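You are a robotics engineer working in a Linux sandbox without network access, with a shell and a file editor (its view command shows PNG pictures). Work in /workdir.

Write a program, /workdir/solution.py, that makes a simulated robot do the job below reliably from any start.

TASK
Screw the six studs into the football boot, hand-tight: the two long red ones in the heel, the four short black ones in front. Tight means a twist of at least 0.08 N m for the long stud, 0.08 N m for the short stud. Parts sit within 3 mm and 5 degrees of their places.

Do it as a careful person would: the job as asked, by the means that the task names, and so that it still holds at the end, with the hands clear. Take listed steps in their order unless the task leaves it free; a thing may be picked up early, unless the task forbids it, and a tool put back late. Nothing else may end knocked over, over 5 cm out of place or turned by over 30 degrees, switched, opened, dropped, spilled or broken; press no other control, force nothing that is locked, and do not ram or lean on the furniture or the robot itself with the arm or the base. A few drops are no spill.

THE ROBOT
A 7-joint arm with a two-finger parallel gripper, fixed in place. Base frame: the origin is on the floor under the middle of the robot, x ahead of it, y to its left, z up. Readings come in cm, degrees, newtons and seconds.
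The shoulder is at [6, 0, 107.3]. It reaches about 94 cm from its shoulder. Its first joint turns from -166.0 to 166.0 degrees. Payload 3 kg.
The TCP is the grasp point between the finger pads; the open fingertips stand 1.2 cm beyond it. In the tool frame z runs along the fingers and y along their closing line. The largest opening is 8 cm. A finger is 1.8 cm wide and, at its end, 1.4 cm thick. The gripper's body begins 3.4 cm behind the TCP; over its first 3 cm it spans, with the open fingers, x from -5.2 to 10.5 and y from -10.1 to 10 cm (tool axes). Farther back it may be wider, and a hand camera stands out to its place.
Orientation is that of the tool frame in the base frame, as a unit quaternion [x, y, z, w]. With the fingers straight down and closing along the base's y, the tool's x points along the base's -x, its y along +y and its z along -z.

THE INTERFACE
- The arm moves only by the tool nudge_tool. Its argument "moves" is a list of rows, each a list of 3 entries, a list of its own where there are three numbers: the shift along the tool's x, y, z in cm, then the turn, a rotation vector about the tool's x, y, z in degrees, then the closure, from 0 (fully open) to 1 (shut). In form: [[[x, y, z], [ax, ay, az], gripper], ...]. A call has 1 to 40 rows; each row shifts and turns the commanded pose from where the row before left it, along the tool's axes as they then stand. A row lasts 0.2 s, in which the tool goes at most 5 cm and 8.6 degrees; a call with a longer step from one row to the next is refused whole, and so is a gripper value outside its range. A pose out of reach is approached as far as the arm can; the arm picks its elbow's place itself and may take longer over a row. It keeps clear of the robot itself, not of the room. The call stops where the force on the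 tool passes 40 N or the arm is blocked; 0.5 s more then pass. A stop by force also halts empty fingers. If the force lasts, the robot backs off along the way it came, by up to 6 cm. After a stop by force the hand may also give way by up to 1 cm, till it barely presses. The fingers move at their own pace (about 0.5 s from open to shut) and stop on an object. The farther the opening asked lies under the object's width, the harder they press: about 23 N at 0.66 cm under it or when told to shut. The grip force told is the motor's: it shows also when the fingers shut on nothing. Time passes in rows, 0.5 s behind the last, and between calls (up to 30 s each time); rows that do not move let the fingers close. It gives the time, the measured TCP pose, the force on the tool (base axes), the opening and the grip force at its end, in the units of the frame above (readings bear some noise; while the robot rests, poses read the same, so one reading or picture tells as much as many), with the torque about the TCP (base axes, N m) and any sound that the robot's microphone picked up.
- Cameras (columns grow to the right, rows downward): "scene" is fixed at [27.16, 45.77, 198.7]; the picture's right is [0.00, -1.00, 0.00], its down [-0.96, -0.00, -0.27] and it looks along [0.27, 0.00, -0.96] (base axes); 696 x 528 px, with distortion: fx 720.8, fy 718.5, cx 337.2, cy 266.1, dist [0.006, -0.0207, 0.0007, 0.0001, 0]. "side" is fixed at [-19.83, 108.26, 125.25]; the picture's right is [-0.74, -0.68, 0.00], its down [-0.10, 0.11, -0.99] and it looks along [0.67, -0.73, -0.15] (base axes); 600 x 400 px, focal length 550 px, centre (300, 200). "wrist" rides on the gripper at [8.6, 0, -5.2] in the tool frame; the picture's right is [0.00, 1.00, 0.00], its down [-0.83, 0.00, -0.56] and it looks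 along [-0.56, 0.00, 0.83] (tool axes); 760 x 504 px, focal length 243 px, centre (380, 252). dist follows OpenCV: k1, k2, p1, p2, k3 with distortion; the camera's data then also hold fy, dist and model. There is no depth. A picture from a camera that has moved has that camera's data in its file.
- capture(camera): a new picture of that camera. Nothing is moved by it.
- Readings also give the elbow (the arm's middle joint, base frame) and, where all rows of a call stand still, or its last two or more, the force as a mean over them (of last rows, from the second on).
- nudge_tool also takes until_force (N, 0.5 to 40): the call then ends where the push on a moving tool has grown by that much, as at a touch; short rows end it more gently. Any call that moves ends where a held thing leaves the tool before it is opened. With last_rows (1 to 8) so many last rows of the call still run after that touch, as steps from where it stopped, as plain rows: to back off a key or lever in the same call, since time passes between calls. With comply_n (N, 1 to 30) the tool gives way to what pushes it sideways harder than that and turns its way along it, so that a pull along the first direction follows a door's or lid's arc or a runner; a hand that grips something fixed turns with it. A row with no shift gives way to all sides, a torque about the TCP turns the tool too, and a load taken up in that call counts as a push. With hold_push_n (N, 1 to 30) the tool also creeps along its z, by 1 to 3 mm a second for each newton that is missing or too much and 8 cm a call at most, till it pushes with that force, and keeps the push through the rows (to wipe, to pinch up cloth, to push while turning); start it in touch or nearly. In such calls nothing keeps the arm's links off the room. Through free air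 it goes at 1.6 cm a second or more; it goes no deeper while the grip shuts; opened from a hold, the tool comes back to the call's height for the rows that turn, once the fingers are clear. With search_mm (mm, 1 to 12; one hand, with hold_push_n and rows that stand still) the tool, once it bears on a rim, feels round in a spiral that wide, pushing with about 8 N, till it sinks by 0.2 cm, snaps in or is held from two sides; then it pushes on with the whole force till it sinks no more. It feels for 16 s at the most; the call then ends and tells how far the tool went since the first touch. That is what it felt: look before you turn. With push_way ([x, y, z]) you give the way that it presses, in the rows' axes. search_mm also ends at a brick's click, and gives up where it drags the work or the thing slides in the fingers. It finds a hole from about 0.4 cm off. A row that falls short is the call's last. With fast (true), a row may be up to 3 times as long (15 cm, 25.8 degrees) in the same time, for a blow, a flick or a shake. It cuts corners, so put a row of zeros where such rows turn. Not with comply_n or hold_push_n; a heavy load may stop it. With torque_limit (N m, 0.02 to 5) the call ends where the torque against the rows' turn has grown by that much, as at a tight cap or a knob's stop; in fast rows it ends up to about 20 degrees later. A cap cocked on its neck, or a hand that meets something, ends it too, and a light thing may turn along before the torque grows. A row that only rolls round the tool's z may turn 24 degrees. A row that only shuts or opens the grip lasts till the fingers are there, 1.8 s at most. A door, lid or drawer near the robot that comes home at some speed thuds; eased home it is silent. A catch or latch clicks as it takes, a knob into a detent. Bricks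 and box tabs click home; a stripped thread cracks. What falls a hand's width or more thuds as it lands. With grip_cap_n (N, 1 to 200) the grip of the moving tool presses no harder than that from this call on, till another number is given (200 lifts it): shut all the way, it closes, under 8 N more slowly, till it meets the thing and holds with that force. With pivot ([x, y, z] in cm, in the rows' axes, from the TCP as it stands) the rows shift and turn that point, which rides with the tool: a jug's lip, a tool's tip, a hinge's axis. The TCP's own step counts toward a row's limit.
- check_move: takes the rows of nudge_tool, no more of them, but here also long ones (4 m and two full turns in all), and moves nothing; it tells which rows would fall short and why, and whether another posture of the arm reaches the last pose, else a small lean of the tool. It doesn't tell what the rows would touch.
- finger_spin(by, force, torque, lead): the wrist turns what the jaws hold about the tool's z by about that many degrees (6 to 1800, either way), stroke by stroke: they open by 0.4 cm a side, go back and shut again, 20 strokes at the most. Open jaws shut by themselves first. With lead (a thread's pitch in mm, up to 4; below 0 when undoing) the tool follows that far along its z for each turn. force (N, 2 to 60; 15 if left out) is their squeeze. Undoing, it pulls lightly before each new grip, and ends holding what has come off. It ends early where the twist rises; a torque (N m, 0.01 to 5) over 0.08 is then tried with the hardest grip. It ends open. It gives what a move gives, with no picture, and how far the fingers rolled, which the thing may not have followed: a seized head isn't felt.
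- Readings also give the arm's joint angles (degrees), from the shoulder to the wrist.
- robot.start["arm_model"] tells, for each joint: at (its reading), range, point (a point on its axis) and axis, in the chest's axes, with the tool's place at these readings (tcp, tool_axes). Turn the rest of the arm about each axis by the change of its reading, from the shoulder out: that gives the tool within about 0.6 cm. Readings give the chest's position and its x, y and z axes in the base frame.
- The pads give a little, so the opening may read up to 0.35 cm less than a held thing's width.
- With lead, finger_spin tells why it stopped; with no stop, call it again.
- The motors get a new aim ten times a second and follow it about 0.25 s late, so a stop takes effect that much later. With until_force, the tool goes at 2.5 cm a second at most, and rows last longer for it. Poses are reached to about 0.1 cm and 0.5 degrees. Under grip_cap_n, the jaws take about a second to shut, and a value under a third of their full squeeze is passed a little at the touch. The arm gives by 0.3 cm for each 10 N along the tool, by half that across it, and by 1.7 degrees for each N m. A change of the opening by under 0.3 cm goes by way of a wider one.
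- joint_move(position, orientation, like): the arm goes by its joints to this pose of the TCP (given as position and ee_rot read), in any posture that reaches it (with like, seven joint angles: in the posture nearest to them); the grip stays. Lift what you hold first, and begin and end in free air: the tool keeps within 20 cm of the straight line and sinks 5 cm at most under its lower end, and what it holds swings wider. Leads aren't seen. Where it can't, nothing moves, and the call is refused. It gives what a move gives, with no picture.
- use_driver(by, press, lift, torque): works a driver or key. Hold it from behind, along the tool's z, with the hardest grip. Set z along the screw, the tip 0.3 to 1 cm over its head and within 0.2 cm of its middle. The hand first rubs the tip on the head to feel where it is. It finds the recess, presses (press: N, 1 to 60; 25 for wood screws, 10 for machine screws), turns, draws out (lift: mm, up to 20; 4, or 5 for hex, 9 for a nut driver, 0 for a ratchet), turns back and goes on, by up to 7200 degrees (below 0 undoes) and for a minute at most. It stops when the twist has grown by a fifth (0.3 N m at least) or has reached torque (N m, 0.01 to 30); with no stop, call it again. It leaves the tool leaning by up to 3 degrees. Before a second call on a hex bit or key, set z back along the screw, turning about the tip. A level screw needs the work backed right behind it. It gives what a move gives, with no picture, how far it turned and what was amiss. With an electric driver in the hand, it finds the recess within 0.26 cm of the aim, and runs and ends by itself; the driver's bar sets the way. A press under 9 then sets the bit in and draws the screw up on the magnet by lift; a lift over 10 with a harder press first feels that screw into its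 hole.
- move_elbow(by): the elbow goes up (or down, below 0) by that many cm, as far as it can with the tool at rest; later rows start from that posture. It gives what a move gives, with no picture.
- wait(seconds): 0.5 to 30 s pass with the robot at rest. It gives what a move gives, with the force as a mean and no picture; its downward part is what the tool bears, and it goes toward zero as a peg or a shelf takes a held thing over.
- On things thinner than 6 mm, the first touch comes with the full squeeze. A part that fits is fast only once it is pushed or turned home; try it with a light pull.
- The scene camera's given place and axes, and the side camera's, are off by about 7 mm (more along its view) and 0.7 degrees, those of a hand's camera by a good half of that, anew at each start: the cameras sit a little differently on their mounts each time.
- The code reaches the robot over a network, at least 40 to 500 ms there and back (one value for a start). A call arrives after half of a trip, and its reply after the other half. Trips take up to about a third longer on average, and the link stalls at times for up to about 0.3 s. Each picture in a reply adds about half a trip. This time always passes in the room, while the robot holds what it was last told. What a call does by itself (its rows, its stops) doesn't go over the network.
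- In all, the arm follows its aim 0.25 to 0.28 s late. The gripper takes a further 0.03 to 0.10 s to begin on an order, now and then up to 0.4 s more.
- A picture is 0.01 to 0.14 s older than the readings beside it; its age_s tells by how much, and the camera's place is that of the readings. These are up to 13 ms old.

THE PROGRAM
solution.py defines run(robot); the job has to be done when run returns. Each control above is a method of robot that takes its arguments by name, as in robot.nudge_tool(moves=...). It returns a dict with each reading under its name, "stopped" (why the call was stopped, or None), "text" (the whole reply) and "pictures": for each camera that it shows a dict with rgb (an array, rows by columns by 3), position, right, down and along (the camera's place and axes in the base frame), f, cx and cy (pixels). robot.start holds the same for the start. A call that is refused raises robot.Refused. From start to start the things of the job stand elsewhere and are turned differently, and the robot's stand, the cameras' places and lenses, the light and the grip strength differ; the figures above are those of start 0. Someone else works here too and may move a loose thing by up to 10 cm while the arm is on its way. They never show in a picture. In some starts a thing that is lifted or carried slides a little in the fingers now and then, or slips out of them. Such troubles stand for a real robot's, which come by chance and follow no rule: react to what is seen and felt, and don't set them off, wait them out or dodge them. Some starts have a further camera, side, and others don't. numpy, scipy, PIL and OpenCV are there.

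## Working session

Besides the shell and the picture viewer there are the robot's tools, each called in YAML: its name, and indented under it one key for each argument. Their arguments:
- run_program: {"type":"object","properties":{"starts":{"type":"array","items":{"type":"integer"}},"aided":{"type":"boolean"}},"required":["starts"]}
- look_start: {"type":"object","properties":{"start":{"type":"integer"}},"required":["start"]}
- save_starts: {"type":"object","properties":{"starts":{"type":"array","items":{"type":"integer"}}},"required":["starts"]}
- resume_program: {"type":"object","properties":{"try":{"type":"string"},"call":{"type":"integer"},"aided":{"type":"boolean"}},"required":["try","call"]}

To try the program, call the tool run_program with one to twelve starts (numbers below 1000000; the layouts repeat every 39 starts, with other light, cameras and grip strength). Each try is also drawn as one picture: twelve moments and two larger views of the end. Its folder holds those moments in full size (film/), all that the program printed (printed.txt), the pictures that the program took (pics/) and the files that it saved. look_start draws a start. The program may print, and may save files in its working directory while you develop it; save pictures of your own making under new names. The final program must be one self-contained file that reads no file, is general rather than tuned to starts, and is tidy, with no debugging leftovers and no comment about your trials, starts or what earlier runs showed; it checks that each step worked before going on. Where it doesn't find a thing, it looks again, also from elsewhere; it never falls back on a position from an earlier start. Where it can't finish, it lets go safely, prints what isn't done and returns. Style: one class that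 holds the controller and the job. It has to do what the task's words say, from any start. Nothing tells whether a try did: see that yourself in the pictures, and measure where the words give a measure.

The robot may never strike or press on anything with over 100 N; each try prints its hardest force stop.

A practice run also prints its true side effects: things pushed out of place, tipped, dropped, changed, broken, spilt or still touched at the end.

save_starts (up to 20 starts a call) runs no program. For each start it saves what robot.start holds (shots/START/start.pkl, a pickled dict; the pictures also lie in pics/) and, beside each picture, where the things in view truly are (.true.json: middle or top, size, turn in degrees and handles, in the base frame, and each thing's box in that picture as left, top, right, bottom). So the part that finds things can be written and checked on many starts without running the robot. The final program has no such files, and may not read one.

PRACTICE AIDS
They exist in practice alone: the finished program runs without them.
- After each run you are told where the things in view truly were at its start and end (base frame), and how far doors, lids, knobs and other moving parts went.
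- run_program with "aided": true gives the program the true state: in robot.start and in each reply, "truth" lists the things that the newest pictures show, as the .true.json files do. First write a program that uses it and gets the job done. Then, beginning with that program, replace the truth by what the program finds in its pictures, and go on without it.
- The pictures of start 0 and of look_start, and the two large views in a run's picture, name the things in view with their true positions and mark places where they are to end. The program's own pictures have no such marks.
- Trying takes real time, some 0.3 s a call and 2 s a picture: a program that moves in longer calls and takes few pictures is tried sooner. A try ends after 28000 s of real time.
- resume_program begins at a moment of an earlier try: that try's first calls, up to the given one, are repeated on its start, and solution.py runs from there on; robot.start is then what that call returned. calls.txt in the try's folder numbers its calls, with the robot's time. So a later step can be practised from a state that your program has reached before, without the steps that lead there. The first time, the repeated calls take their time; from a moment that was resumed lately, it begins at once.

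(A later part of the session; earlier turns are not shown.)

```bash
cd /workdir; python3 -c "
import json,pickle,numpy as np
for s in range(39):
    T={}
    for c in ['scene','wrist','side']:
        try: t=json.load(open(f'shots/{s}/pics/000_{c}.true.json'))['things']
        except: continue
        for x in t: T[tuple(x['centre'])]=x
    d=pickle.load(open(f'shots/{s}/start.pkl','rb'))
    o=[x for x in T.values() if 'stud' not in x['name'].split() or len(x['name'])>10]
    if s in (2,3,24) or s>24 and o: print('   ',[{k:v for k,v in x.items() if k!='box'} for x in o])
    T={k:x for k,x in T.items() if x not in o}
    if s>23: print(s,len(T),list(d['pictures']),d['chest position'][2], [ (x['name'][0],x['centre'],x['tilt'],x['yaw'],x['foot_top_z']) for x in T.values() if x['foot_top_z'][0]<90.9 or x['tilt']!=0], 'rack',np.round(np.mean([x['centre'] for x in T.values() if x['foot_top_z'][0]>90.9],0),1),[x['yaw'] for x in T.values() if x['foot_top_z'][0]>90.9][0])
"
python3 -c "
import pickle,cv2,numpy as np
ims=[]
for s in range(20,39):
    d=pickle.load(open(f'shots/{s}/start.pkl','rb'))
    im=d['pictures']['scene']['rgb'][:,:,::-1].copy()
    print(s,im.shape,d['position'],d['pictures']['scene']['position'],d['pictures']['scene']['along'])
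    im=cv2.resize(im,(464,352),interpolation=cv2.INTER_AREA)
    cv2.putText(im,str(s),(10,340),0,1,(0,0,255),2)
    ims.append(im)
ims.append(ims[-1]*0)
cv2.imwrite('tmp/ma.png',np.vstack([np.hstack(ims[i:i+4]) for i in range(0,12,4)]))
cv2.imwrite('tmp/mb.png',np.vstack([np.hstack(ims[i:i+4]) for i in range(12,20,4)]))
"
```

```text
    [{'name': 'leaflet', 'centre': [23.5, 77.8, 103.3], 'size': [42.0, 19.3, 26.5], 'yaw': 13.0, 'tilt': 0, 'foot_top_z': [90.0, 116.5]}]
    []
    [{'name': 'blue cleaning cloth', 'centre': [-14.2, 73.1, 90.1], 'corners': [[-4.3, 59.6, 90.1], [-8.8, 89.3, 90.1], [-23.6, 86.7, 90.1], [-19.2, 56.9, 90.1]], 'top_z': 90.5}]
24 6 ['scene', 'wrist', 'side'] 107.3 [('s', [31.8, 56.5, 91.0], 0, -148.0, [90.0, 92.0])] rack [55.1 43.5 92.1] 0.0
25 6 ['scene', 'wrist', 'side'] 107.29 [('l', [14.3, 67.8, 91.2], 148, -100.0, [89.5, 93.0]), ('l', [48.3, 52.0, 91.2], 0, -137.0, [90.0, 92.5]), ('s', [13.1, 70.9, 91.0], 0, -59.0, [90.0, 92.0])] rack [30.  54.7 92. ] -45.0
26 7 ['scene', 'wrist', 'side'] 107.3 [('l', [55.6, 13.1, 91.2], 0, 114.0, [90.0, 92.5]), ('s', [56.3, 32.5, 90.8], 0, -104.0, [90.0, 91.6])] rack [56.9 34.9 92.1] -104.0
27 6 ['scene', 'wrist', 'side'] 107.3 [('l', [42.4, 60.4, 91.2], 0, -88.0, [90.0, 92.5]), ('s', [6.3, 68.6, 91.0], 0, -122.0, [90.0, 92.0])] rack [24.5 60.3 92.1] 0.0
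28 7 ['scene', 'wrist', 'side'] 107.31 [('l', [63.0, 18.7, 91.2], 0, -89.0, [90.0, 92.5]), ('s', [52.1, 56.0, 91.0], 0, -82.0, [90.0, 92.0]), ('s', [49.6, 37.5, 90.8], 0, -85.0, [90.0, 91.6])] rack [49.6 37.5 92.1] -85.0
29 6 ['scene', 'wrist', 'side'] 107.3 [('s', [59.6, 44.0, 91.0], 0, 15.0, [90.0, 92.0])] rack [73.2 20.2 92.1] -41.0
30 7 ['scene', 'wrist', 'side'] 107.31 [('l', [60.9, 2.9, 91.2], 0, -28.0, [90.0, 92.5]), ('s', [55.5, 40.2, 91.0], 153, 142.0, [89.5, 92.5]), ('s', [56.0, 21.9, 90.8], 0, -89.0, [90.0, 91.6])] rack [56.  21.9 92.1] -89.0
31 6 ['scene', 'wrist', 'side'] 107.3 [('s', [54.5, 53.7, 91.0], 0, 82.0, [90.0, 92.0])] rack [62.5 26.7 92.1] -44.0
32 7 ['scene', 'wrist', 'side'] 107.3 [('l', [35.3, 38.9, 91.2], 0, -159.0, [90.0, 92.5]), ('s', [9.7, 68.7, 91.0], 0, -93.0, [90.0, 92.0]), ('s', [25.1, 53.3, 90.8], 0, -43.0, [90.0, 91.6])] rack [25.  53.2 92.1] -43.0
33 6 ['scene', 'wrist', 'side'] 107.29 [('l', [38.8, 48.0, 90.9], 96, -27.0, [89.4, 92.4]), ('s', [12.1, 77.6, 90.9], 100, 55.0, [89.8, 92.1])] rack [26.  64.1 92.1] -45.0
34 6 ['scene', 'wrist', 'side'] 107.3 [('l', [37.8, 42.3, 90.9], 96, 69.0, [89.4, 92.4])] rack [22.7 54.1 92.1] -40.0
35 7 ['scene', 'wrist', 'side'] 107.31 [('s', [10.9, 76.7, 91.0], 0, 27.0, [90.0, 92.0]), ('s', [21.2, 48.0, 90.8], 0, -45.0, [90.0, 91.6])] rack [23.  46.2 92.1] -45.0
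36 7 ['scene', 'wrist', 'side'] 107.32 [('l', [18.8, 67.8, 91.2], 148, 48.0, [89.7, 92.8]), ('s', [11.7, 77.5, 91.0], 0, -39.0, [90.0, 92.0]), ('s', [31.3, 54.7, 90.8], 0, -46.0, [90.0, 91.6])] rack [34.8 51.1 92.1] -46.0
37 7 ['scene', 'wrist', 'side'] 107.28 [('l', [4.3, 70.3, 90.9], 96, -131.0, [89.4, 92.4]), ('l', [31.4, 48.5, 91.2], 0, -179.0, [90.0, 92.5]), ('s', [2.2, 82.1, 91.0], 0, 165.0, [90.0, 92.0]), ('s', [18.5, 54.4, 90.9], 100, -27.0, [89.4, 92.4]), ('s', [17.4, 60.6, 90.8], 0, -45.0, [90.0, 91.6])] rack [19.2 58.8 92. ] -45.0
38 7 ['scene', 'wrist', 'side'] 107.32 [('l', [42.8, -46.5, 91.2], 0, -85.0, [90.0, 92.5]), ('s', [77.9, -22.4, 91.0], 0, 34.0, [90.0, 92.0]), ('s', [52.2, -30.6, 90.8], 0, -137.0, [90.0, 91.6])] rack [ 52.2 -30.6  92.1] -137.0
20 (528, 696, 3) [42.6, 3.59, 129.94] [ 36.32  13.9  193.62] [ 0.1164  0.251  -0.961 ]
21 (528, 696, 3) [30.01, 27.43, 125.08] [ 51.69   8.   187.72] [-0.0071  0.2915 -0.9566]
22 (528, 696, 3) [43.94, -0.33, 128.85] [ 21.63  34.22 195.65] [ 0.2929  0.0651 -0.9539]
23 (528, 696, 3) [47.38, 9.12, 123.34] [ 57.32  39.33 186.57] [ 0.004  -0.1176 -0.9931]
24 (528, 696, 3) [-1.61, 47.23, 119.41] [ 24.86  22.08 189.08] [ 0.2163  0.3106 -0.9256]
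25 (528, 696, 3) [25.93, 29.11, 130.12] [  7.97  50.7  192.24] [ 0.1025  0.1485 -0.9836]
26 (528, 696, 3) [48.36, 6.46, 121.46] [ 34.55  52.97 186.42] [ 0.2934 -0.2471 -0.9235]
27 (528, 696, 3) [41.54, 23.15, 120.74] [ 19.79  40.74 195.34] [-0.0167  0.1869 -0.9822]
28 (528, 696, 3) [41.77, 10.94, 120.14] [ 24.64  45.91 195.38] [ 0.2744  0.0194 -0.9614]
29 (528, 696, 3) [35.86, 28.79, 128.83] [ 46.18  12.35 188.5 ] [ 0.1454  0.2068 -0.9675]
30 (528, 696, 3) [27.02, 27.73, 120.52] [ 22.52  36.47 188.98] [ 0.3783 -0.0559 -0.924 ]
31 (528, 696, 3) [52.26, -3.32, 122.02] [ 58.88   4.86 189.1 ] [-0.0064  0.3588 -0.9334]
32 (528, 696, 3) [27.97, 42.97, 129.06] [ -7.46  47.99 188.76] [ 0.2738  0.149  -0.9502]
33 (528, 696, 3) [40.98, 31.04, 127.21] [ 16.06  43.69 194.78] [ 0.0534  0.2793 -0.9587]
34 (528, 696, 3) [41.37, 25.35, 124.64] [ -2.63  31.56 192.23] [ 0.2303  0.2793 -0.9322]
35 (528, 696, 3) [20.83, 44.33, 126.1] [ -3.6   50.89 186.45] [ 0.2791  0.0421 -0.9593]
36 (528, 696, 3) [15.21, 40.06, 120.31] [ 31.15  69.49 190.42] [-0.1406 -0.06   -0.9883]
37 (528, 696, 3) [4.09, 39.61, 123.09] [ -0.25  48.97 192.46] [ 0.1161  0.1914 -0.9746]
38 (528, 696, 3) [45.8, -27.7, 120.38] [ 69.77   1.11 187.71] [-0.1509 -0.3057 -0.9401]
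```

View /workdir/tmp/ma.png

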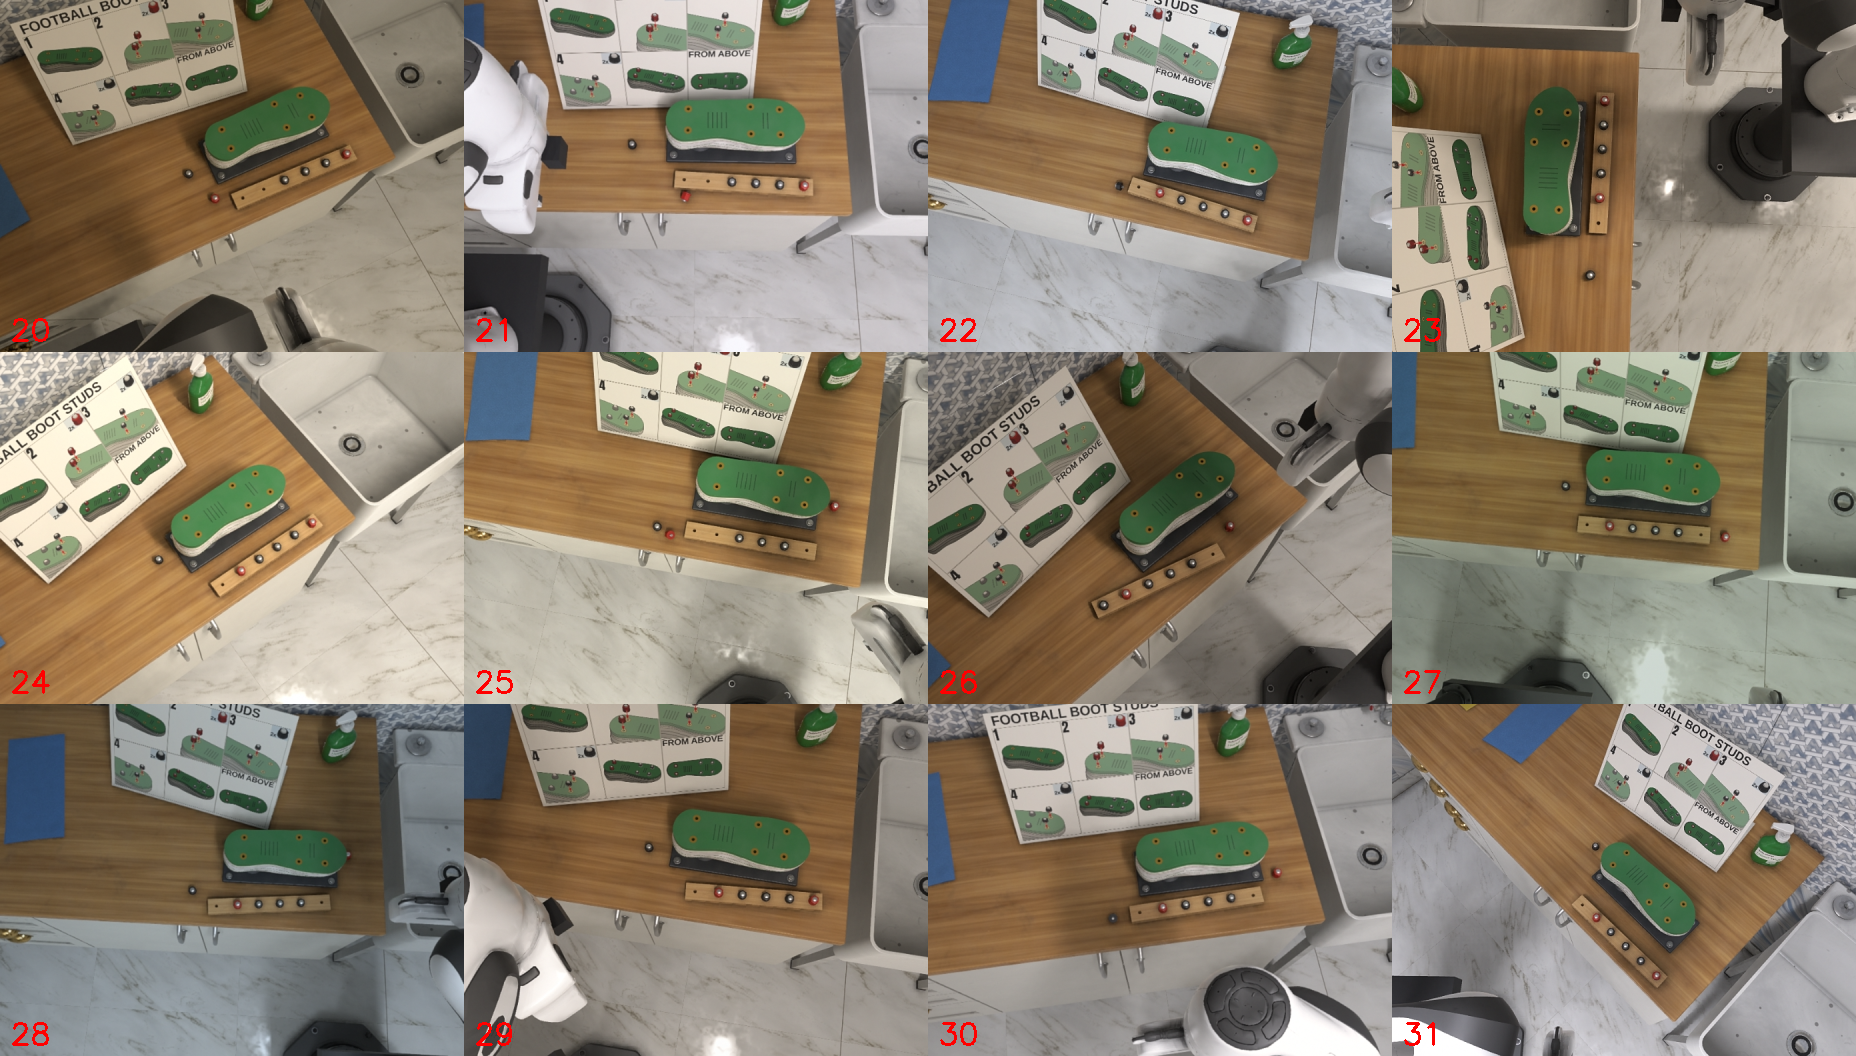

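View /workdir/tmp/mb.png

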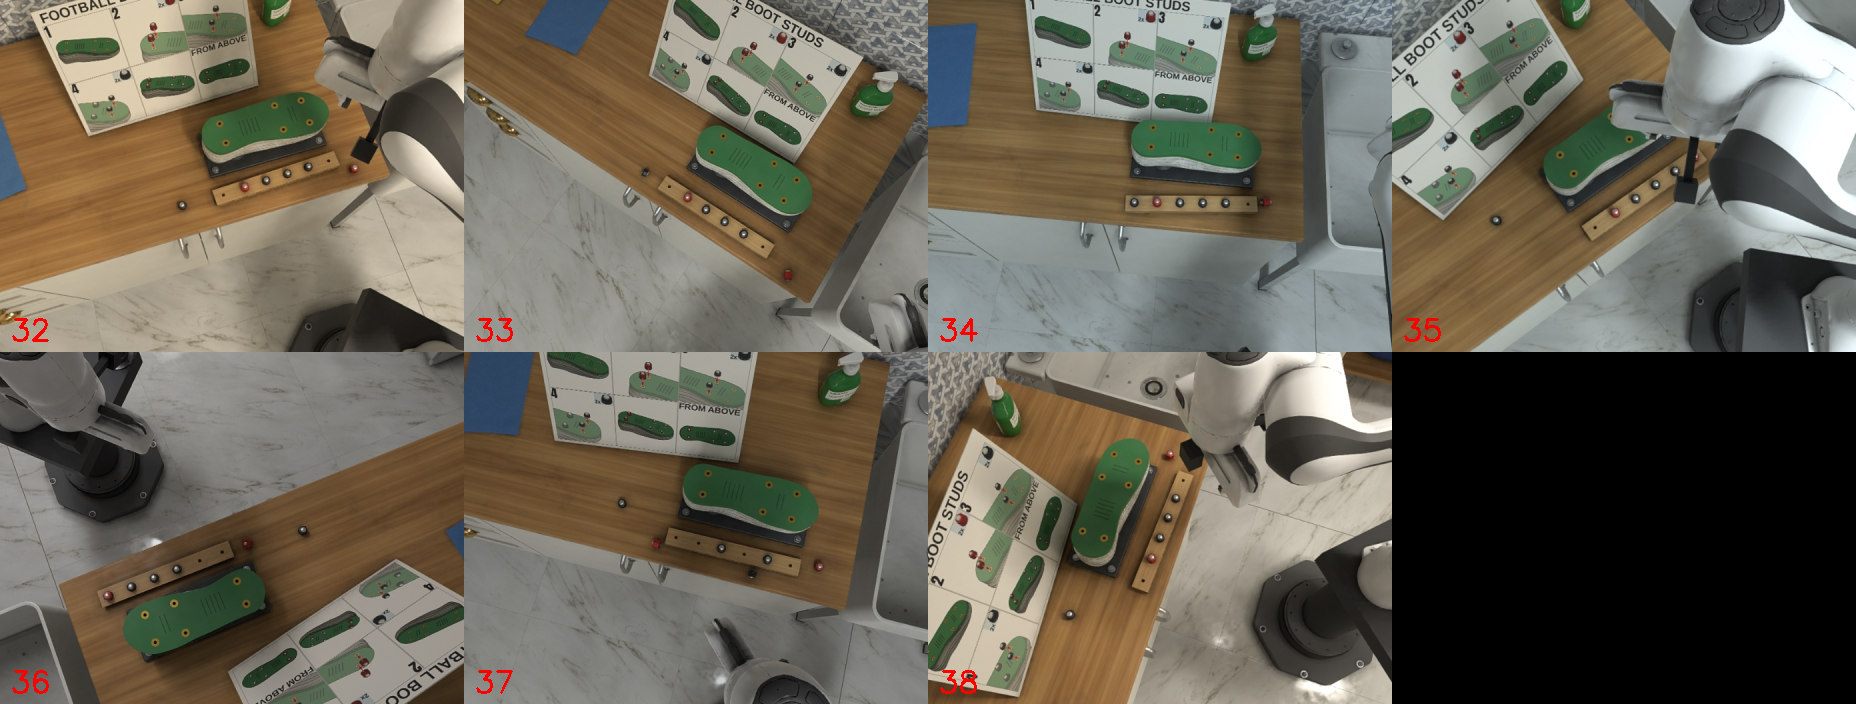

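```bash
cd /workdir; mkdir -p dev; cat > dev/base.py <<'EOF'
import time, pickle
import numpy as np, cv2
from scipy.spatial.transform import Rotation as Rot

def down(yaw, tilt=0.0):
    """tool pointing down; yaw = direction of tool x (camera side); tilt>0 raises the camera side"""
    a=np.radians(yaw)
    x=np.array([np.cos(a),np.sin(a),0]); z=np.array([0,0,-1.]); y=np.cross(z,x)
    return np.column_stack([x,y,z])@Rot.from_euler('y',tilt,degrees=True).as_matrix()

class X:
    def __init__(s,robot):
        s.r=robot; s.last=robot.start; s.g=1-robot.start['opening']/8; s.n=0; s.log=[]
    @property
    def p(s): return np.array(s.last['position'],float)
    @property
    def R(s): return Rot.from_quat(s.last['ee_rot']).as_matrix()
    def call(s,name,quiet=False,**k):
        t=time.time()
        r=getattr(s.r,name)(**k)
        if 'position' in r: s.last=r
        if not quiet: print(f'--{name}',{a:b for a,b in k.items() if a!='moves'},f'{time.time()-t:.1f}s',list(r.get('pictures',{})),'|',r['text'].replace('\n','; '),flush=True)
        return r
    def rows(s,p,R,g,step=4.,astep=8.,p0=None,R0=None):
        p0=s.p if p0 is None else p0; R0=s.R if R0 is None else R0
        rv=Rot.from_matrix(R0.T@R).as_rotvec()
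        n=max(1,int(np.ceil(max(np.linalg.norm(p-p0)/step,np.degrees(np.linalg.norm(rv))/astep))))
        out=[]
        for i in range(n):
            Ri=R0@Rot.from_rotvec(rv*i/n).as_matrix()
            out.append([(Ri.T@(p-p0)/n).tolist(),np.degrees(rv/n).tolist(),float(g)])
        return out
    def go(s,p,R=None,g=None,step=4.,astep=8.,**k):
        if g is not None: s.g=g
        p=np.array(p,float); R=s.R if R is None else R
        rows=s.rows(p,R,s.g,step,astep)
        for i in range(0,len(rows),40): r=s.call('nudge_tool',moves=rows[i:i+40],**k)
        return r
    def grip(s,g,**k):
        s.g=g
        return s.call('nudge_tool',moves=[[[0,0,0],[0,0,0],float(g)]],**k)
    def shot(s,cam='wrist',tag=''):
        r=s.call('capture',camera=cam,quiet=True)
        pic=dict(r['pictures'][cam]); pic['tcp']=s.p; pic['R']=s.R; pic['truth']=r.get('truth'); pic['opening']=s.last['opening']
        pickle.dump(pic,open(f'x{s.n:03d}_{cam}{tag}.pkl','wb')); s.n+=1
        return pic
EOF
cat > dev/e1.py <<'EOF'
def run(robot):
    x=X(robot)
    print(robot.start.get('truth'))
    x.go([35,37,125],down(180))
    x.go([55,35,118],down(180)); x.shot(); x.shot('scene'); x.shot('side')
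    x.go([66,33,110],down(180)); x.shot(); x.shot('side')
    x.go([64,42,106],down(180)); x.shot(); x.shot('side')
    x.go([53.1,19.9,110],down(180))
    x.go([53.1,19.9,98],down(180)); x.shot(); x.shot('side')
    x.go([53.1,19.9,94],down(180)); x.shot(); x.shot('side')
    x.go([53.1,19.9,91.9],down(180),g=0.5,step=1); x.shot()
    x.grip(1,grip_cap_n=10); x.shot()
    x.go([53.1,19.9,110],down(180)); x.shot()
    r=x.call('capture',camera='wrist'); print(r.keys()); print(r.get('truth'))
    x.go([10,70,120],down(135)); x.shot('side')
    x.go([10,70,120],down(43)); x.shot('side')
EOF
cat dev/base.py dev/e1.py > solution.py
```

```text
(no output)
```

run_program:
  starts: [0]
  aided: true

```text
start 0: the program ran to its end; ended at 32 s after 29 calls; force stops 0; side effects: cs stud1 is still touched; picture: runs/003_start0/film.png
truly, at the start (base frame, cm): long stud middle [55.3, 50.1, 92.3], turned -96.0 degrees; long stud middle [53.1, 19.9, 91.2], turned -24.0 degrees; short stud middle [55.9, 55.0, 92.0], turned -96.0 degrees; short stud middle [54.8, 45.1, 92.0], turned -96.0 degrees; short stud middle [54.3, 40.1, 92.0], turned -96.0 degrees; short stud middle [53.7, 35.2, 92.0], turned -96.0 degrees
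truly, at the end (base frame, cm): long stud middle [55.3, 50.1, 92.3], turned -96.0 degrees; long stud middle [9.7, 70.0, 119.0], turned -53.0 degrees; short stud middle [55.9, 55.0, 92.0], turned -96.0 degrees; short stud middle [54.8, 45.1, 92.0], turned -96.0 degrees; short stud middle [54.3, 40.1, 92.0], turned -96.0 degrees; short stud middle [53.7, 35.2, 92.0], turned -96.0 degrees
truly, parts that move: soap dispenser pump slides from 0 (shut) to 13 (open) mm: -0 at the start, -0 to -0 on the way, -0 at the end; right shoe cupboard door turns from 0 (shut) to 108 (open) degrees: 0 at the start, 0 to 0 on the way, 0 at the end
.4]; elbow: [9.81, 0.54, 140.04]; joints allow a turn about the tool's z of: [90.0, -230.0]; chest position: [0.0, 0.02, 107.28]; chest axes: [[1.0, 0.0, -0.0001], [0.0, 1.0, -0.0001], [0.0001, 0.0001, 1.0]]
--capture {'camera': 'wrist'} 1.5s ['wrist'] | taken
dict_keys(['stopped', 'text', 'taken', 'truth', 'pictures'])
[{'name': 'long stud', 'centre': [55.3, 50.1, 92.3], 'size': [2.0, 2.0, 2.4], 'yaw': -96.0, 'tilt': 0, 'foot_top_z': [91.0, 93.5]}, {'name': 'long stud', 'centre': [53.1, 19.8, 109.4], 'size': [2.0, 2.0, 2.4], 'yaw': -24.0, 'tilt': 1, 'foot_top_z': [108.1, 110.6]}, {'name': 'short stud', 'centre': [55.9, 55.0, 92.0], 'size': [2.0, 2.0, 2.0], 'yaw': -96.0, 'tilt': 0, 'foot_top_z': [91.0, 93.0]}, {'name': 'short stud', 'centre': [54.8, 45.1, 92.0], 'size': [2.0, 2.0, 2.0], 'yaw': -96.0, 'tilt': 0, 'foot_top_z': [91.0, 93.0]}, {'name': 'short stud', 'centre': [54.3, 40.1, 92.0], 'size': [2.0, 2.0, 2.0], 'yaw': -96.0, 'tilt': 0, 'foot_top_z': [91.0, 93.0]}, {'name': 'short stud', 'centre': [53.7, 35.2, 92.0], 'size': [2.0, 2.0, 2.0], 'yaw': -96.0, 'tilt': 0, 'foot_top_z': [91.0, 93.0]}, {'name': 'stud block', 'centre': [54.5, 42.6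, 90.8], 'size': [29.0, 3.6, 1.6], 'yaw': -96.0, 'tilt': 0, 'foot_top_z': [90.0, 91.6]}, {'name': 'soap dispenser pump', 'centre': [96.6, 21.8, 105.8], 'handles': [[97.1, 21.0, 106.5]], 'moves': 'slides', 'axis': [0.0, 0.0, -1.0], 'now': -0.0, 'shut_open': [0.0, 1.3]}]
--nudge_tool {} 5.2s [] | clock: 29.9; position: [9.57, 69.98, 119.99]; ee_rot: [0.379, 0.925, 0.0, 0.0]; ft_force: [1.0, -0.3, 0.1]; moment: [0.0, 0.05, -0.01]; opening: 1.6; grip_force: 8.9; joint angles: [116.4, 41.3, -56.2, 53.4, 33.8, 98.8, 118.5]; elbow: [1.42, 24.79, 128.12]; joints allow a turn about the tool's z of: [0.0, -340.0]; chest position: [-0.01, -0.0, 107.28]; chest axes: [[1.0, 0.0004, -0.0001], [-0.0004, 1.0, 0.0001], [0.0001, -0.0001, 1.0]]
--nudge_tool {} 1.8s [] | clock: 31.7; position: [9.78, 69.94, 119.91]; ee_rot: [0.452, 0.892, -0.003, -0.002]; ft_force: [0.5, -0.2, -0.5]; moment: [-0.01, -0.01, -0.01]; opening: 1.6; grip_force: 9.6; joint angles: [120.6, 63.5, -100.8, 50.0, 75.3, 114.9, 118.7]; elbow: [-1.18, 28.03, 123.04]; out of reach, approached as far as the arm can: row 2 (row 2: joint 7 at its end (1 is at the shoulder); short by 0.1 cm and 6.0 degrees); joints allow a turn about the tool's z of: [0.0, -330.0]; chest position: [-0.01, 0.01, 107.28]; chest axes: [[1.0, 0.0002, 0.0], [-0.0002, 1.0, 0.0], [0.0, 0.0, 1.0]]
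```

```bash
cd /workdir; ls -R runs/003_start0 | head -80; cut -c1-420 runs/003_start0/printed.txt; cat runs/003_start0/calls.txt | cut -c1-200 | head
```

```text
runs/003_start0:
calls.txt
film
film.png
pics
printed.txt
solution.py
x000_wrist.pkl
x001_scene.pkl
x002_side.pkl
x003_wrist.pkl
x004_side.pkl
x005_wrist.pkl
x006_side.pkl
x007_wrist.pkl
x008_side.pkl
x009_wrist.pkl
x010_side.pkl
x011_wrist.pkl
x012_wrist.pkl
x013_wrist.pkl
x014_side.pkl
x015_side.pkl

runs/003_start0/film:
00_0s.png
01_5s.png
02_5s.png
03_11s.png
04_11s.png
05_16s.png
06_16s.png
07_22s.png
08_22s.png
09_30s.png
10_30s.png
11_32s.png

runs/003_start0/pics:
000_scene.json
000_scene.png
000_side.json
000_side.png
000_wrist.json
000_wrist.png
003_wrist.json
003_wrist.png
004_scene.json
004_scene.png
005_side.json
005_side.png
007_wrist.json
007_wrist.png
008_side.json
008_side.png
010_wrist.json
010_wrist.png
011_side.json
011_side.png
016_wrist.json
016_wrist.png
017_side.json
017_side.png
019_wrist.json
019_wrist.png
020_side.json
020_side.png
022_wrist.json
022_wrist.png
025_wrist.json
025_wrist.png
027_wrist.json
027_wrist.png
028_wrist.json
028_wrist.png
031_side.json
031_side.png
033_side.json
033_side.png
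[{'name': 'long stud', 'centre': [55.3, 50.1, 92.3], 'size': [2.0, 2.0, 2.4], 'yaw': -96.0, 'tilt': 0, 'foot_top_z': [91.0, 93.5]}, {'name': 'long stud', 'centre': [53.1, 19.9, 91.2], 'size': [2.0, 2.0, 2.4], 'yaw': -24.0, 'tilt': 0, 'foot_top_z': [90.0, 92.5]}, {'name': 'short stud', 'centre': [55.9, 55.0, 92.0], 'size': [2.0, 2.0, 2.0], 'yaw': -96.0, 'tilt': 0, 'foot_top_z': [91.0, 93.0]}, {'name': 'short stud', 'c
--nudge_tool {} 1.5s [] | clock: 2.5; position: [34.94, 37.1, 125.03]; ee_rot: [0.0, 1.0, 0.0, -0.001]; ft_force: [-0.2, 0.4, -0.1]; moment: [0.0, 0.02, -0.02]; opening: 8.0; grip_force: 0.1; joint angles: [52.8, -15.6, -0.7, 109.3, -0.1, 86.4, 52.2]; elbow: [5.7, -0.95, 140.0]; joints allow a turn about the tool's z of: [70.0, -270.0]; chest position: [-0.01, 0.01, 107.28]; chest axes: [[1.0, -0.0001, 0.0], [0.0001,
--nudge_tool {} 1.1s [] | clock: 4.5; position: [54.96, 34.66, 118.24]; ee_rot: [0.0, 1.0, 0.0, -0.001]; ft_force: [0.5, 0.0, 1.4]; moment: [0.01, 0.03, 0.01]; opening: 8.0; grip_force: 0.1; joint angles: [43.4, 7.0, -8.8, 93.4, 1.2, 79.8, 34.5]; elbow: [15.17, 7.25, 137.55]; joints allow a turn about the tool's z of: [80.0, -240.0]; chest position: [-0.01, 0.01, 107.28]; chest axes: [[1.0, 0.0, 0.0], [0.0, 1.0, 0.0]
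--nudge_tool {} 1.2s [] | clock: 7.4; position: [66.15, 33.29, 109.84]; ee_rot: [0.0, 1.0, 0.0, 0.002]; ft_force: [-0.5, 0.1, 0.7]; moment: [0.0, -0.03, 0.03]; opening: 8.0; grip_force: 0.0; joint angles: [40.1, 25.2, -14.3, 80.5, 6.2, 74.9, 25.5]; elbow: [23.07, 11.66, 132.55]; joints allow a turn about the tool's z of: [100.0, -240.0]; chest position: [-0.02, 0.01, 107.28]; chest axes: [[1.0, 0.0, 0.0001], [0.0, 1.
--nudge_tool {} 1.1s [] | clock: 9.6; position: [64.08, 42.1, 105.86]; ee_rot: [0.0, 1.0, -0.001, 0.002]; ft_force: [0.1, 0.0, 0.5]; moment: [0.04, -0.04, -0.01]; opening: 8.0; grip_force: 0.1; joint angles: [44.2, 32.5, -11.4, 74.6, 6.1, 73.4, 32.8]; elbow: [24.16, 15.26, 129.71]; joints allow a turn about the tool's z of: [90.0, -250.0]; chest position: [-0.03, -0.0, 107.28]; chest axes: [[1.0, 0.0, 0.0002], [0.0, 
--nudge_tool {} 2.5s [] | clock: 13.4; position: [52.89, 19.81, 109.87]; ee_rot: [-0.001, 1.0, 0.002, -0.002]; ft_force: [0.2, -0.9, 0.2]; moment: [-0.01, -0.01, 0.02]; opening: 8.0; grip_force: 0.0; joint angles: [39.1, -8.0, -15.6, 123.3, -2.1, 64.6, 24.4]; elbow: [10.2, 0.42, 139.66]; joints allow a turn about the tool's z of: [90.0, -230.0]; chest position: [-0.01, 0.01, 107.28]; chest axes: [[1.0, 0.0, 0.0], [0.
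--nudge_tool {} 1.1s [] | clock: 15.6; position: [53.18, 20.02, 98.3]; ee_rot: [-0.001, 1.0, 0.001, 0.001]; ft_force: [-0.5, -0.3, -0.5]; moment: [-0.01, 0.03, 0.0]; opening: 8.0; grip_force: 0.1; joint angles: [38.2, 0.5, -15.2, 132.0, 0.3, 47.4, 22.7]; elbow: [14.0, 3.45, 138.58]; joints allow a turn about the tool's z of: [90.0, -230.0]; chest position: [-0.01, 0.01, 107.28]; chest axes: [[1.0, 0.0, 0.0], [0.0, 1.
--nudge_tool {} 0.8s [] | clock: 17.6; position: [53.11, 19.69, 93.85]; ee_rot: [0.003, 1.0, -0.002, 0.0]; ft_force: [-0.3, 0.3, 1.0]; moment: [-0.01, 0.03, 0.03]; opening: 8.0; grip_force: 0.0; joint angles: [37.6, 5.0, -14.8, 134.2, 1.7, 41.2, 21.8]; elbow: [15.7, 4.84, 137.96]; joints allow a turn about the tool's z of: [100.0, -230.0]; chest position: [-0.01, 0.01, 107.28]; chest axes: [[1.0, 0.0, 0.0], [0.0, 1.0
--nudge_tool {} 1.0s [] | clock: 19.7; position: [53.12, 19.97, 91.85]; ee_rot: [-0.002, 1.0, -0.002, -0.002]; ft_force: [0.4, 0.2, -0.1]; moment: [-0.01, 0.02, 0.01]; opening: 3.99; grip_force: 0.0; joint angles: [37.4, 7.5, -14.4, 134.4, 2.8, 38.6, 20.8]; elbow: [16.8, 5.79, 137.58]; joints allow a turn about the tool's z of: [100.0, -230.0]; chest position: [-0.01, 0.01, 107.28]; chest axes: [[1.0, 0.0, 0.0], [0.0
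--nudge_tool {'grip_cap_n': 10} 1.4s [] | clock: 22.4; position: [53.12, 19.98, 91.86]; ee_rot: [-0.002, 1.0, -0.002, -0.001]; ft_force: [0.0, -0.4, -0.1]; mean force: [-0.03, -0.02, -0.04]; moment: [0.0, 0.02, 0.03]; opening: 1.82; grip_force: 9.1; joint angles: [37.4, 7.4, -14.4, 134.5, 2.8, 38.5, 20.8]; elbow: [16.8, 5.79, 137.58]; joints allow a turn about the tool's z of: [100.0, -230.0]; chest position: [-0.01,
--nudge_tool {} 1.9s [] | clock: 24.6; position: [53.16, 19.85, 110.07]; ee_rot: [0.003, 1.0, 0.004, 0.002]; ft_force: [0.8, 0.3, 0.4]; moment: [0.0, -0.02, -0.01]; opening: 1.82; grip_force: 8.8; joint angles: [36.4, -7.8, -13.1, 122.9, -1.6, 64.4, 24.4]; elbow: [9.81, 0.54, 140.04]; joints allow a turn about the tool's z of: [90.0, -230.0]; chest position: [0.0, 0.02, 107.28]; chest axes: [[1.0, 0.0, -0.0001], [0.0
--capture {'camera': 'wrist'} 1.5s ['wrist'] | taken
dict_keys(['stopped', 'text', 'taken', 'truth', 'pictures'])
[{'name': 'long stud', 'centre': [55.3, 50.1, 92.3], 'size': [2.0, 2.0, 2.4], 'yaw': -96.0, 'tilt': 0, 'foot_top_z': [91.0, 93.5]}, {'name': 'long stud', 'centre': [53.1, 19.8, 109.4], 'size': [2.0, 2.0, 2.4], 'yaw': -24.0, 'tilt': 1, 'foot_top_z': [108.1, 110.6]}, {'name': 'short stud', 'centre': [55.9, 55.0, 92.0], 'size': [2.0, 2.0, 2.0], 'yaw': -96.0, 'tilt': 0, 'foot_top_z': [91.0, 93.0]}, {'name': 'short stud',
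--nudge_tool {} 5.2s [] | clock: 29.9; position: [9.57, 69.98, 119.99]; ee_rot: [0.379, 0.925, 0.0, 0.0]; ft_force: [1.0, -0.3, 0.1]; moment: [0.0, 0.05, -0.01]; opening: 1.6; grip_force: 8.9; joint angles: [116.4, 41.3, -56.2, 53.4, 33.8, 98.8, 118.5]; elbow: [1.42, 24.79, 128.12]; joints allow a turn about the tool's z of: [0.0, -340.0]; chest position: [-0.01, -0.0, 107.28]; chest axes: [[1.0, 0.0004, -0.0001], [-
--nudge_tool {} 1.8s [] | clock: 31.7; position: [9.78, 69.94, 119.91]; ee_rot: [0.452, 0.892, -0.003, -0.002]; ft_force: [0.5, -0.2, -0.5]; moment: [-0.01, -0.01, -0.01]; opening: 1.6; grip_force: 9.6; joint angles: [120.6, 63.5, -100.8, 50.0, 75.3, 114.9, 118.7]; elbow: [-1.18, 28.03, 123.04]; out of reach, approached as far as the arm can: row 2 (row 2: joint 7 at its end (1 is at the shoulder); short by 0.1 cm an
1 2.5 s nudge_tool
2 4.5 s nudge_tool
3 4.8 s capture
4 5.2 s capture
5 5.6 s capture
6 7.4 s nudge_tool
7 7.6 s capture
8 8.1 s capture
9 9.6 s nudge_tool
10 9.9 s capture
```

View /workdir/runs/003_start0/film.png

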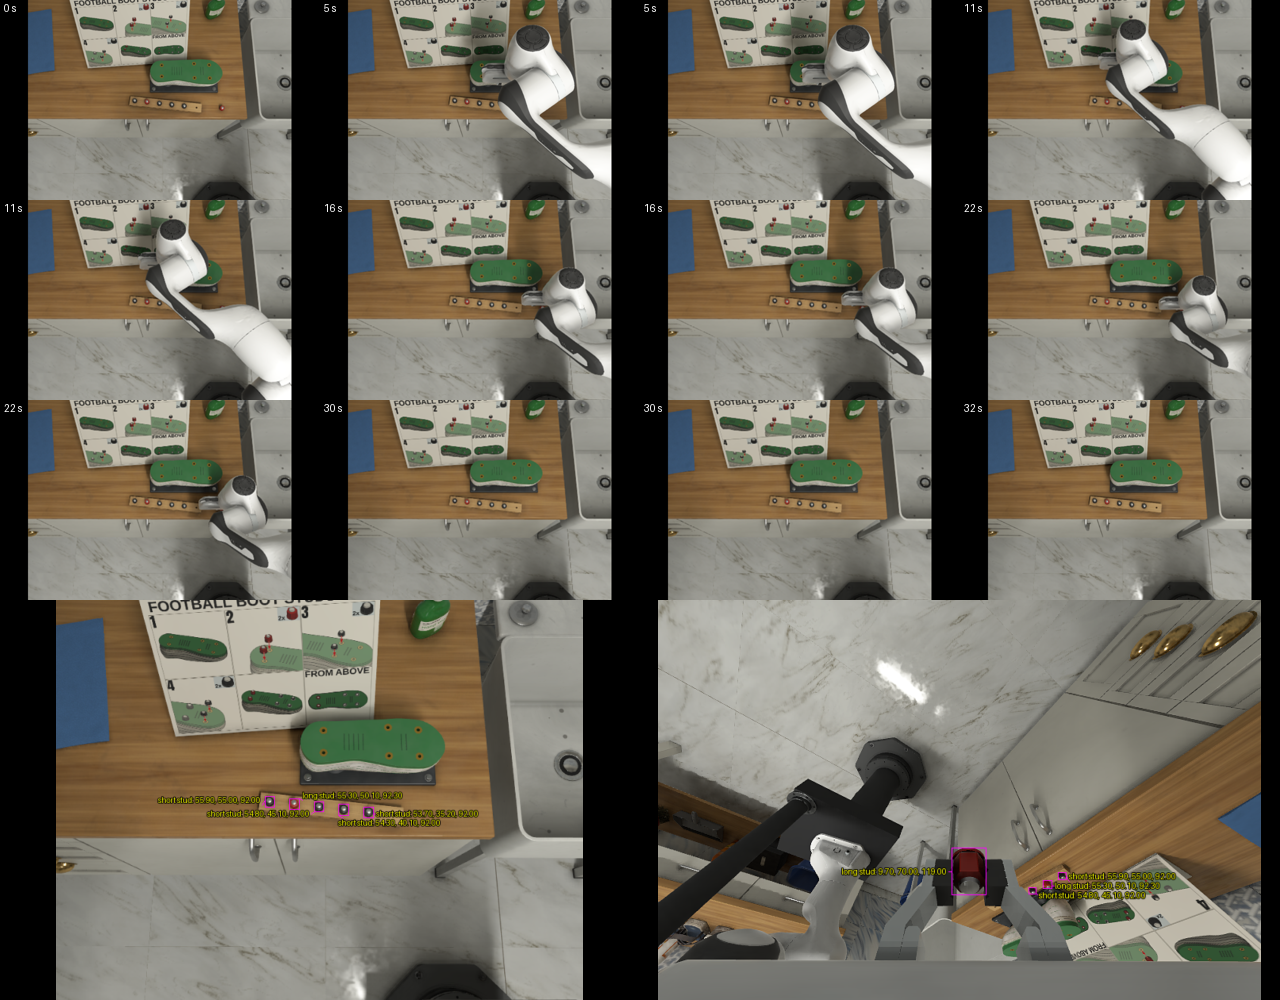

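```bash
cd /workdir; cat > dev/mont.py <<'EOF'
import sys,cv2,numpy as np
def mont(files,out,cols=2,scale=1.0,crop=None):
    ims=[]
    for f in files:
        im=cv2.imread(f) if isinstance(f,str) else f
        if crop: im=im[crop[1]:crop[3],crop[0]:crop[2]]
        im=cv2.resize(im,None,fx=scale,fy=scale,interpolation=cv2.INTER_CUBIC if scale>1 else cv2.INTER_AREA)
        if isinstance(f,str): cv2.putText(im,f.split('/')[-1][:-4],(4,16),0,0.5,(0,255,255),1)
        ims.append(im)
    H=max(i.shape[0] for i in ims); W=max(i.shape[1] for i in ims)
    ims=[cv2.copyMakeBorder(i,0,H-i.shape[0]+2,0,W-i.shape[1]+2,cv2.BORDER_CONSTANT) for i in ims]
    while len(ims)%cols: ims.append(ims[0]*0)
    cv2.imwrite(out,np.vstack([np.hstack(ims[i:i+cols]) for i in range(0,len(ims),cols)]))
if __name__=='__main__':
    out,cols,scale,crop=sys.argv[1:5]
    mont(sys.argv[5:],out,int(cols),float(scale),None if crop=='-' else list(map(int,crop.split(','))))
EOF
P=runs/003_start0/pics; python3 dev/mont.py tmp/a.png 2 1 - $P/003_wrist.png $P/007_wrist.png $P/010_wrist.png $P/016_wrist.png; python3 dev/mont.py tmp/b.png 2 4 290,220,470,380 $P/019_wrist.png $P/022_wrist.png $P/025_wrist.png $P/027_wrist.png;  python3 dev/mont.py tmp/c.png 2 1.2 - $P/008_side.png $P/020_side.png $P/031_side.png $P/011_side.png
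```

```text
(no output)
```

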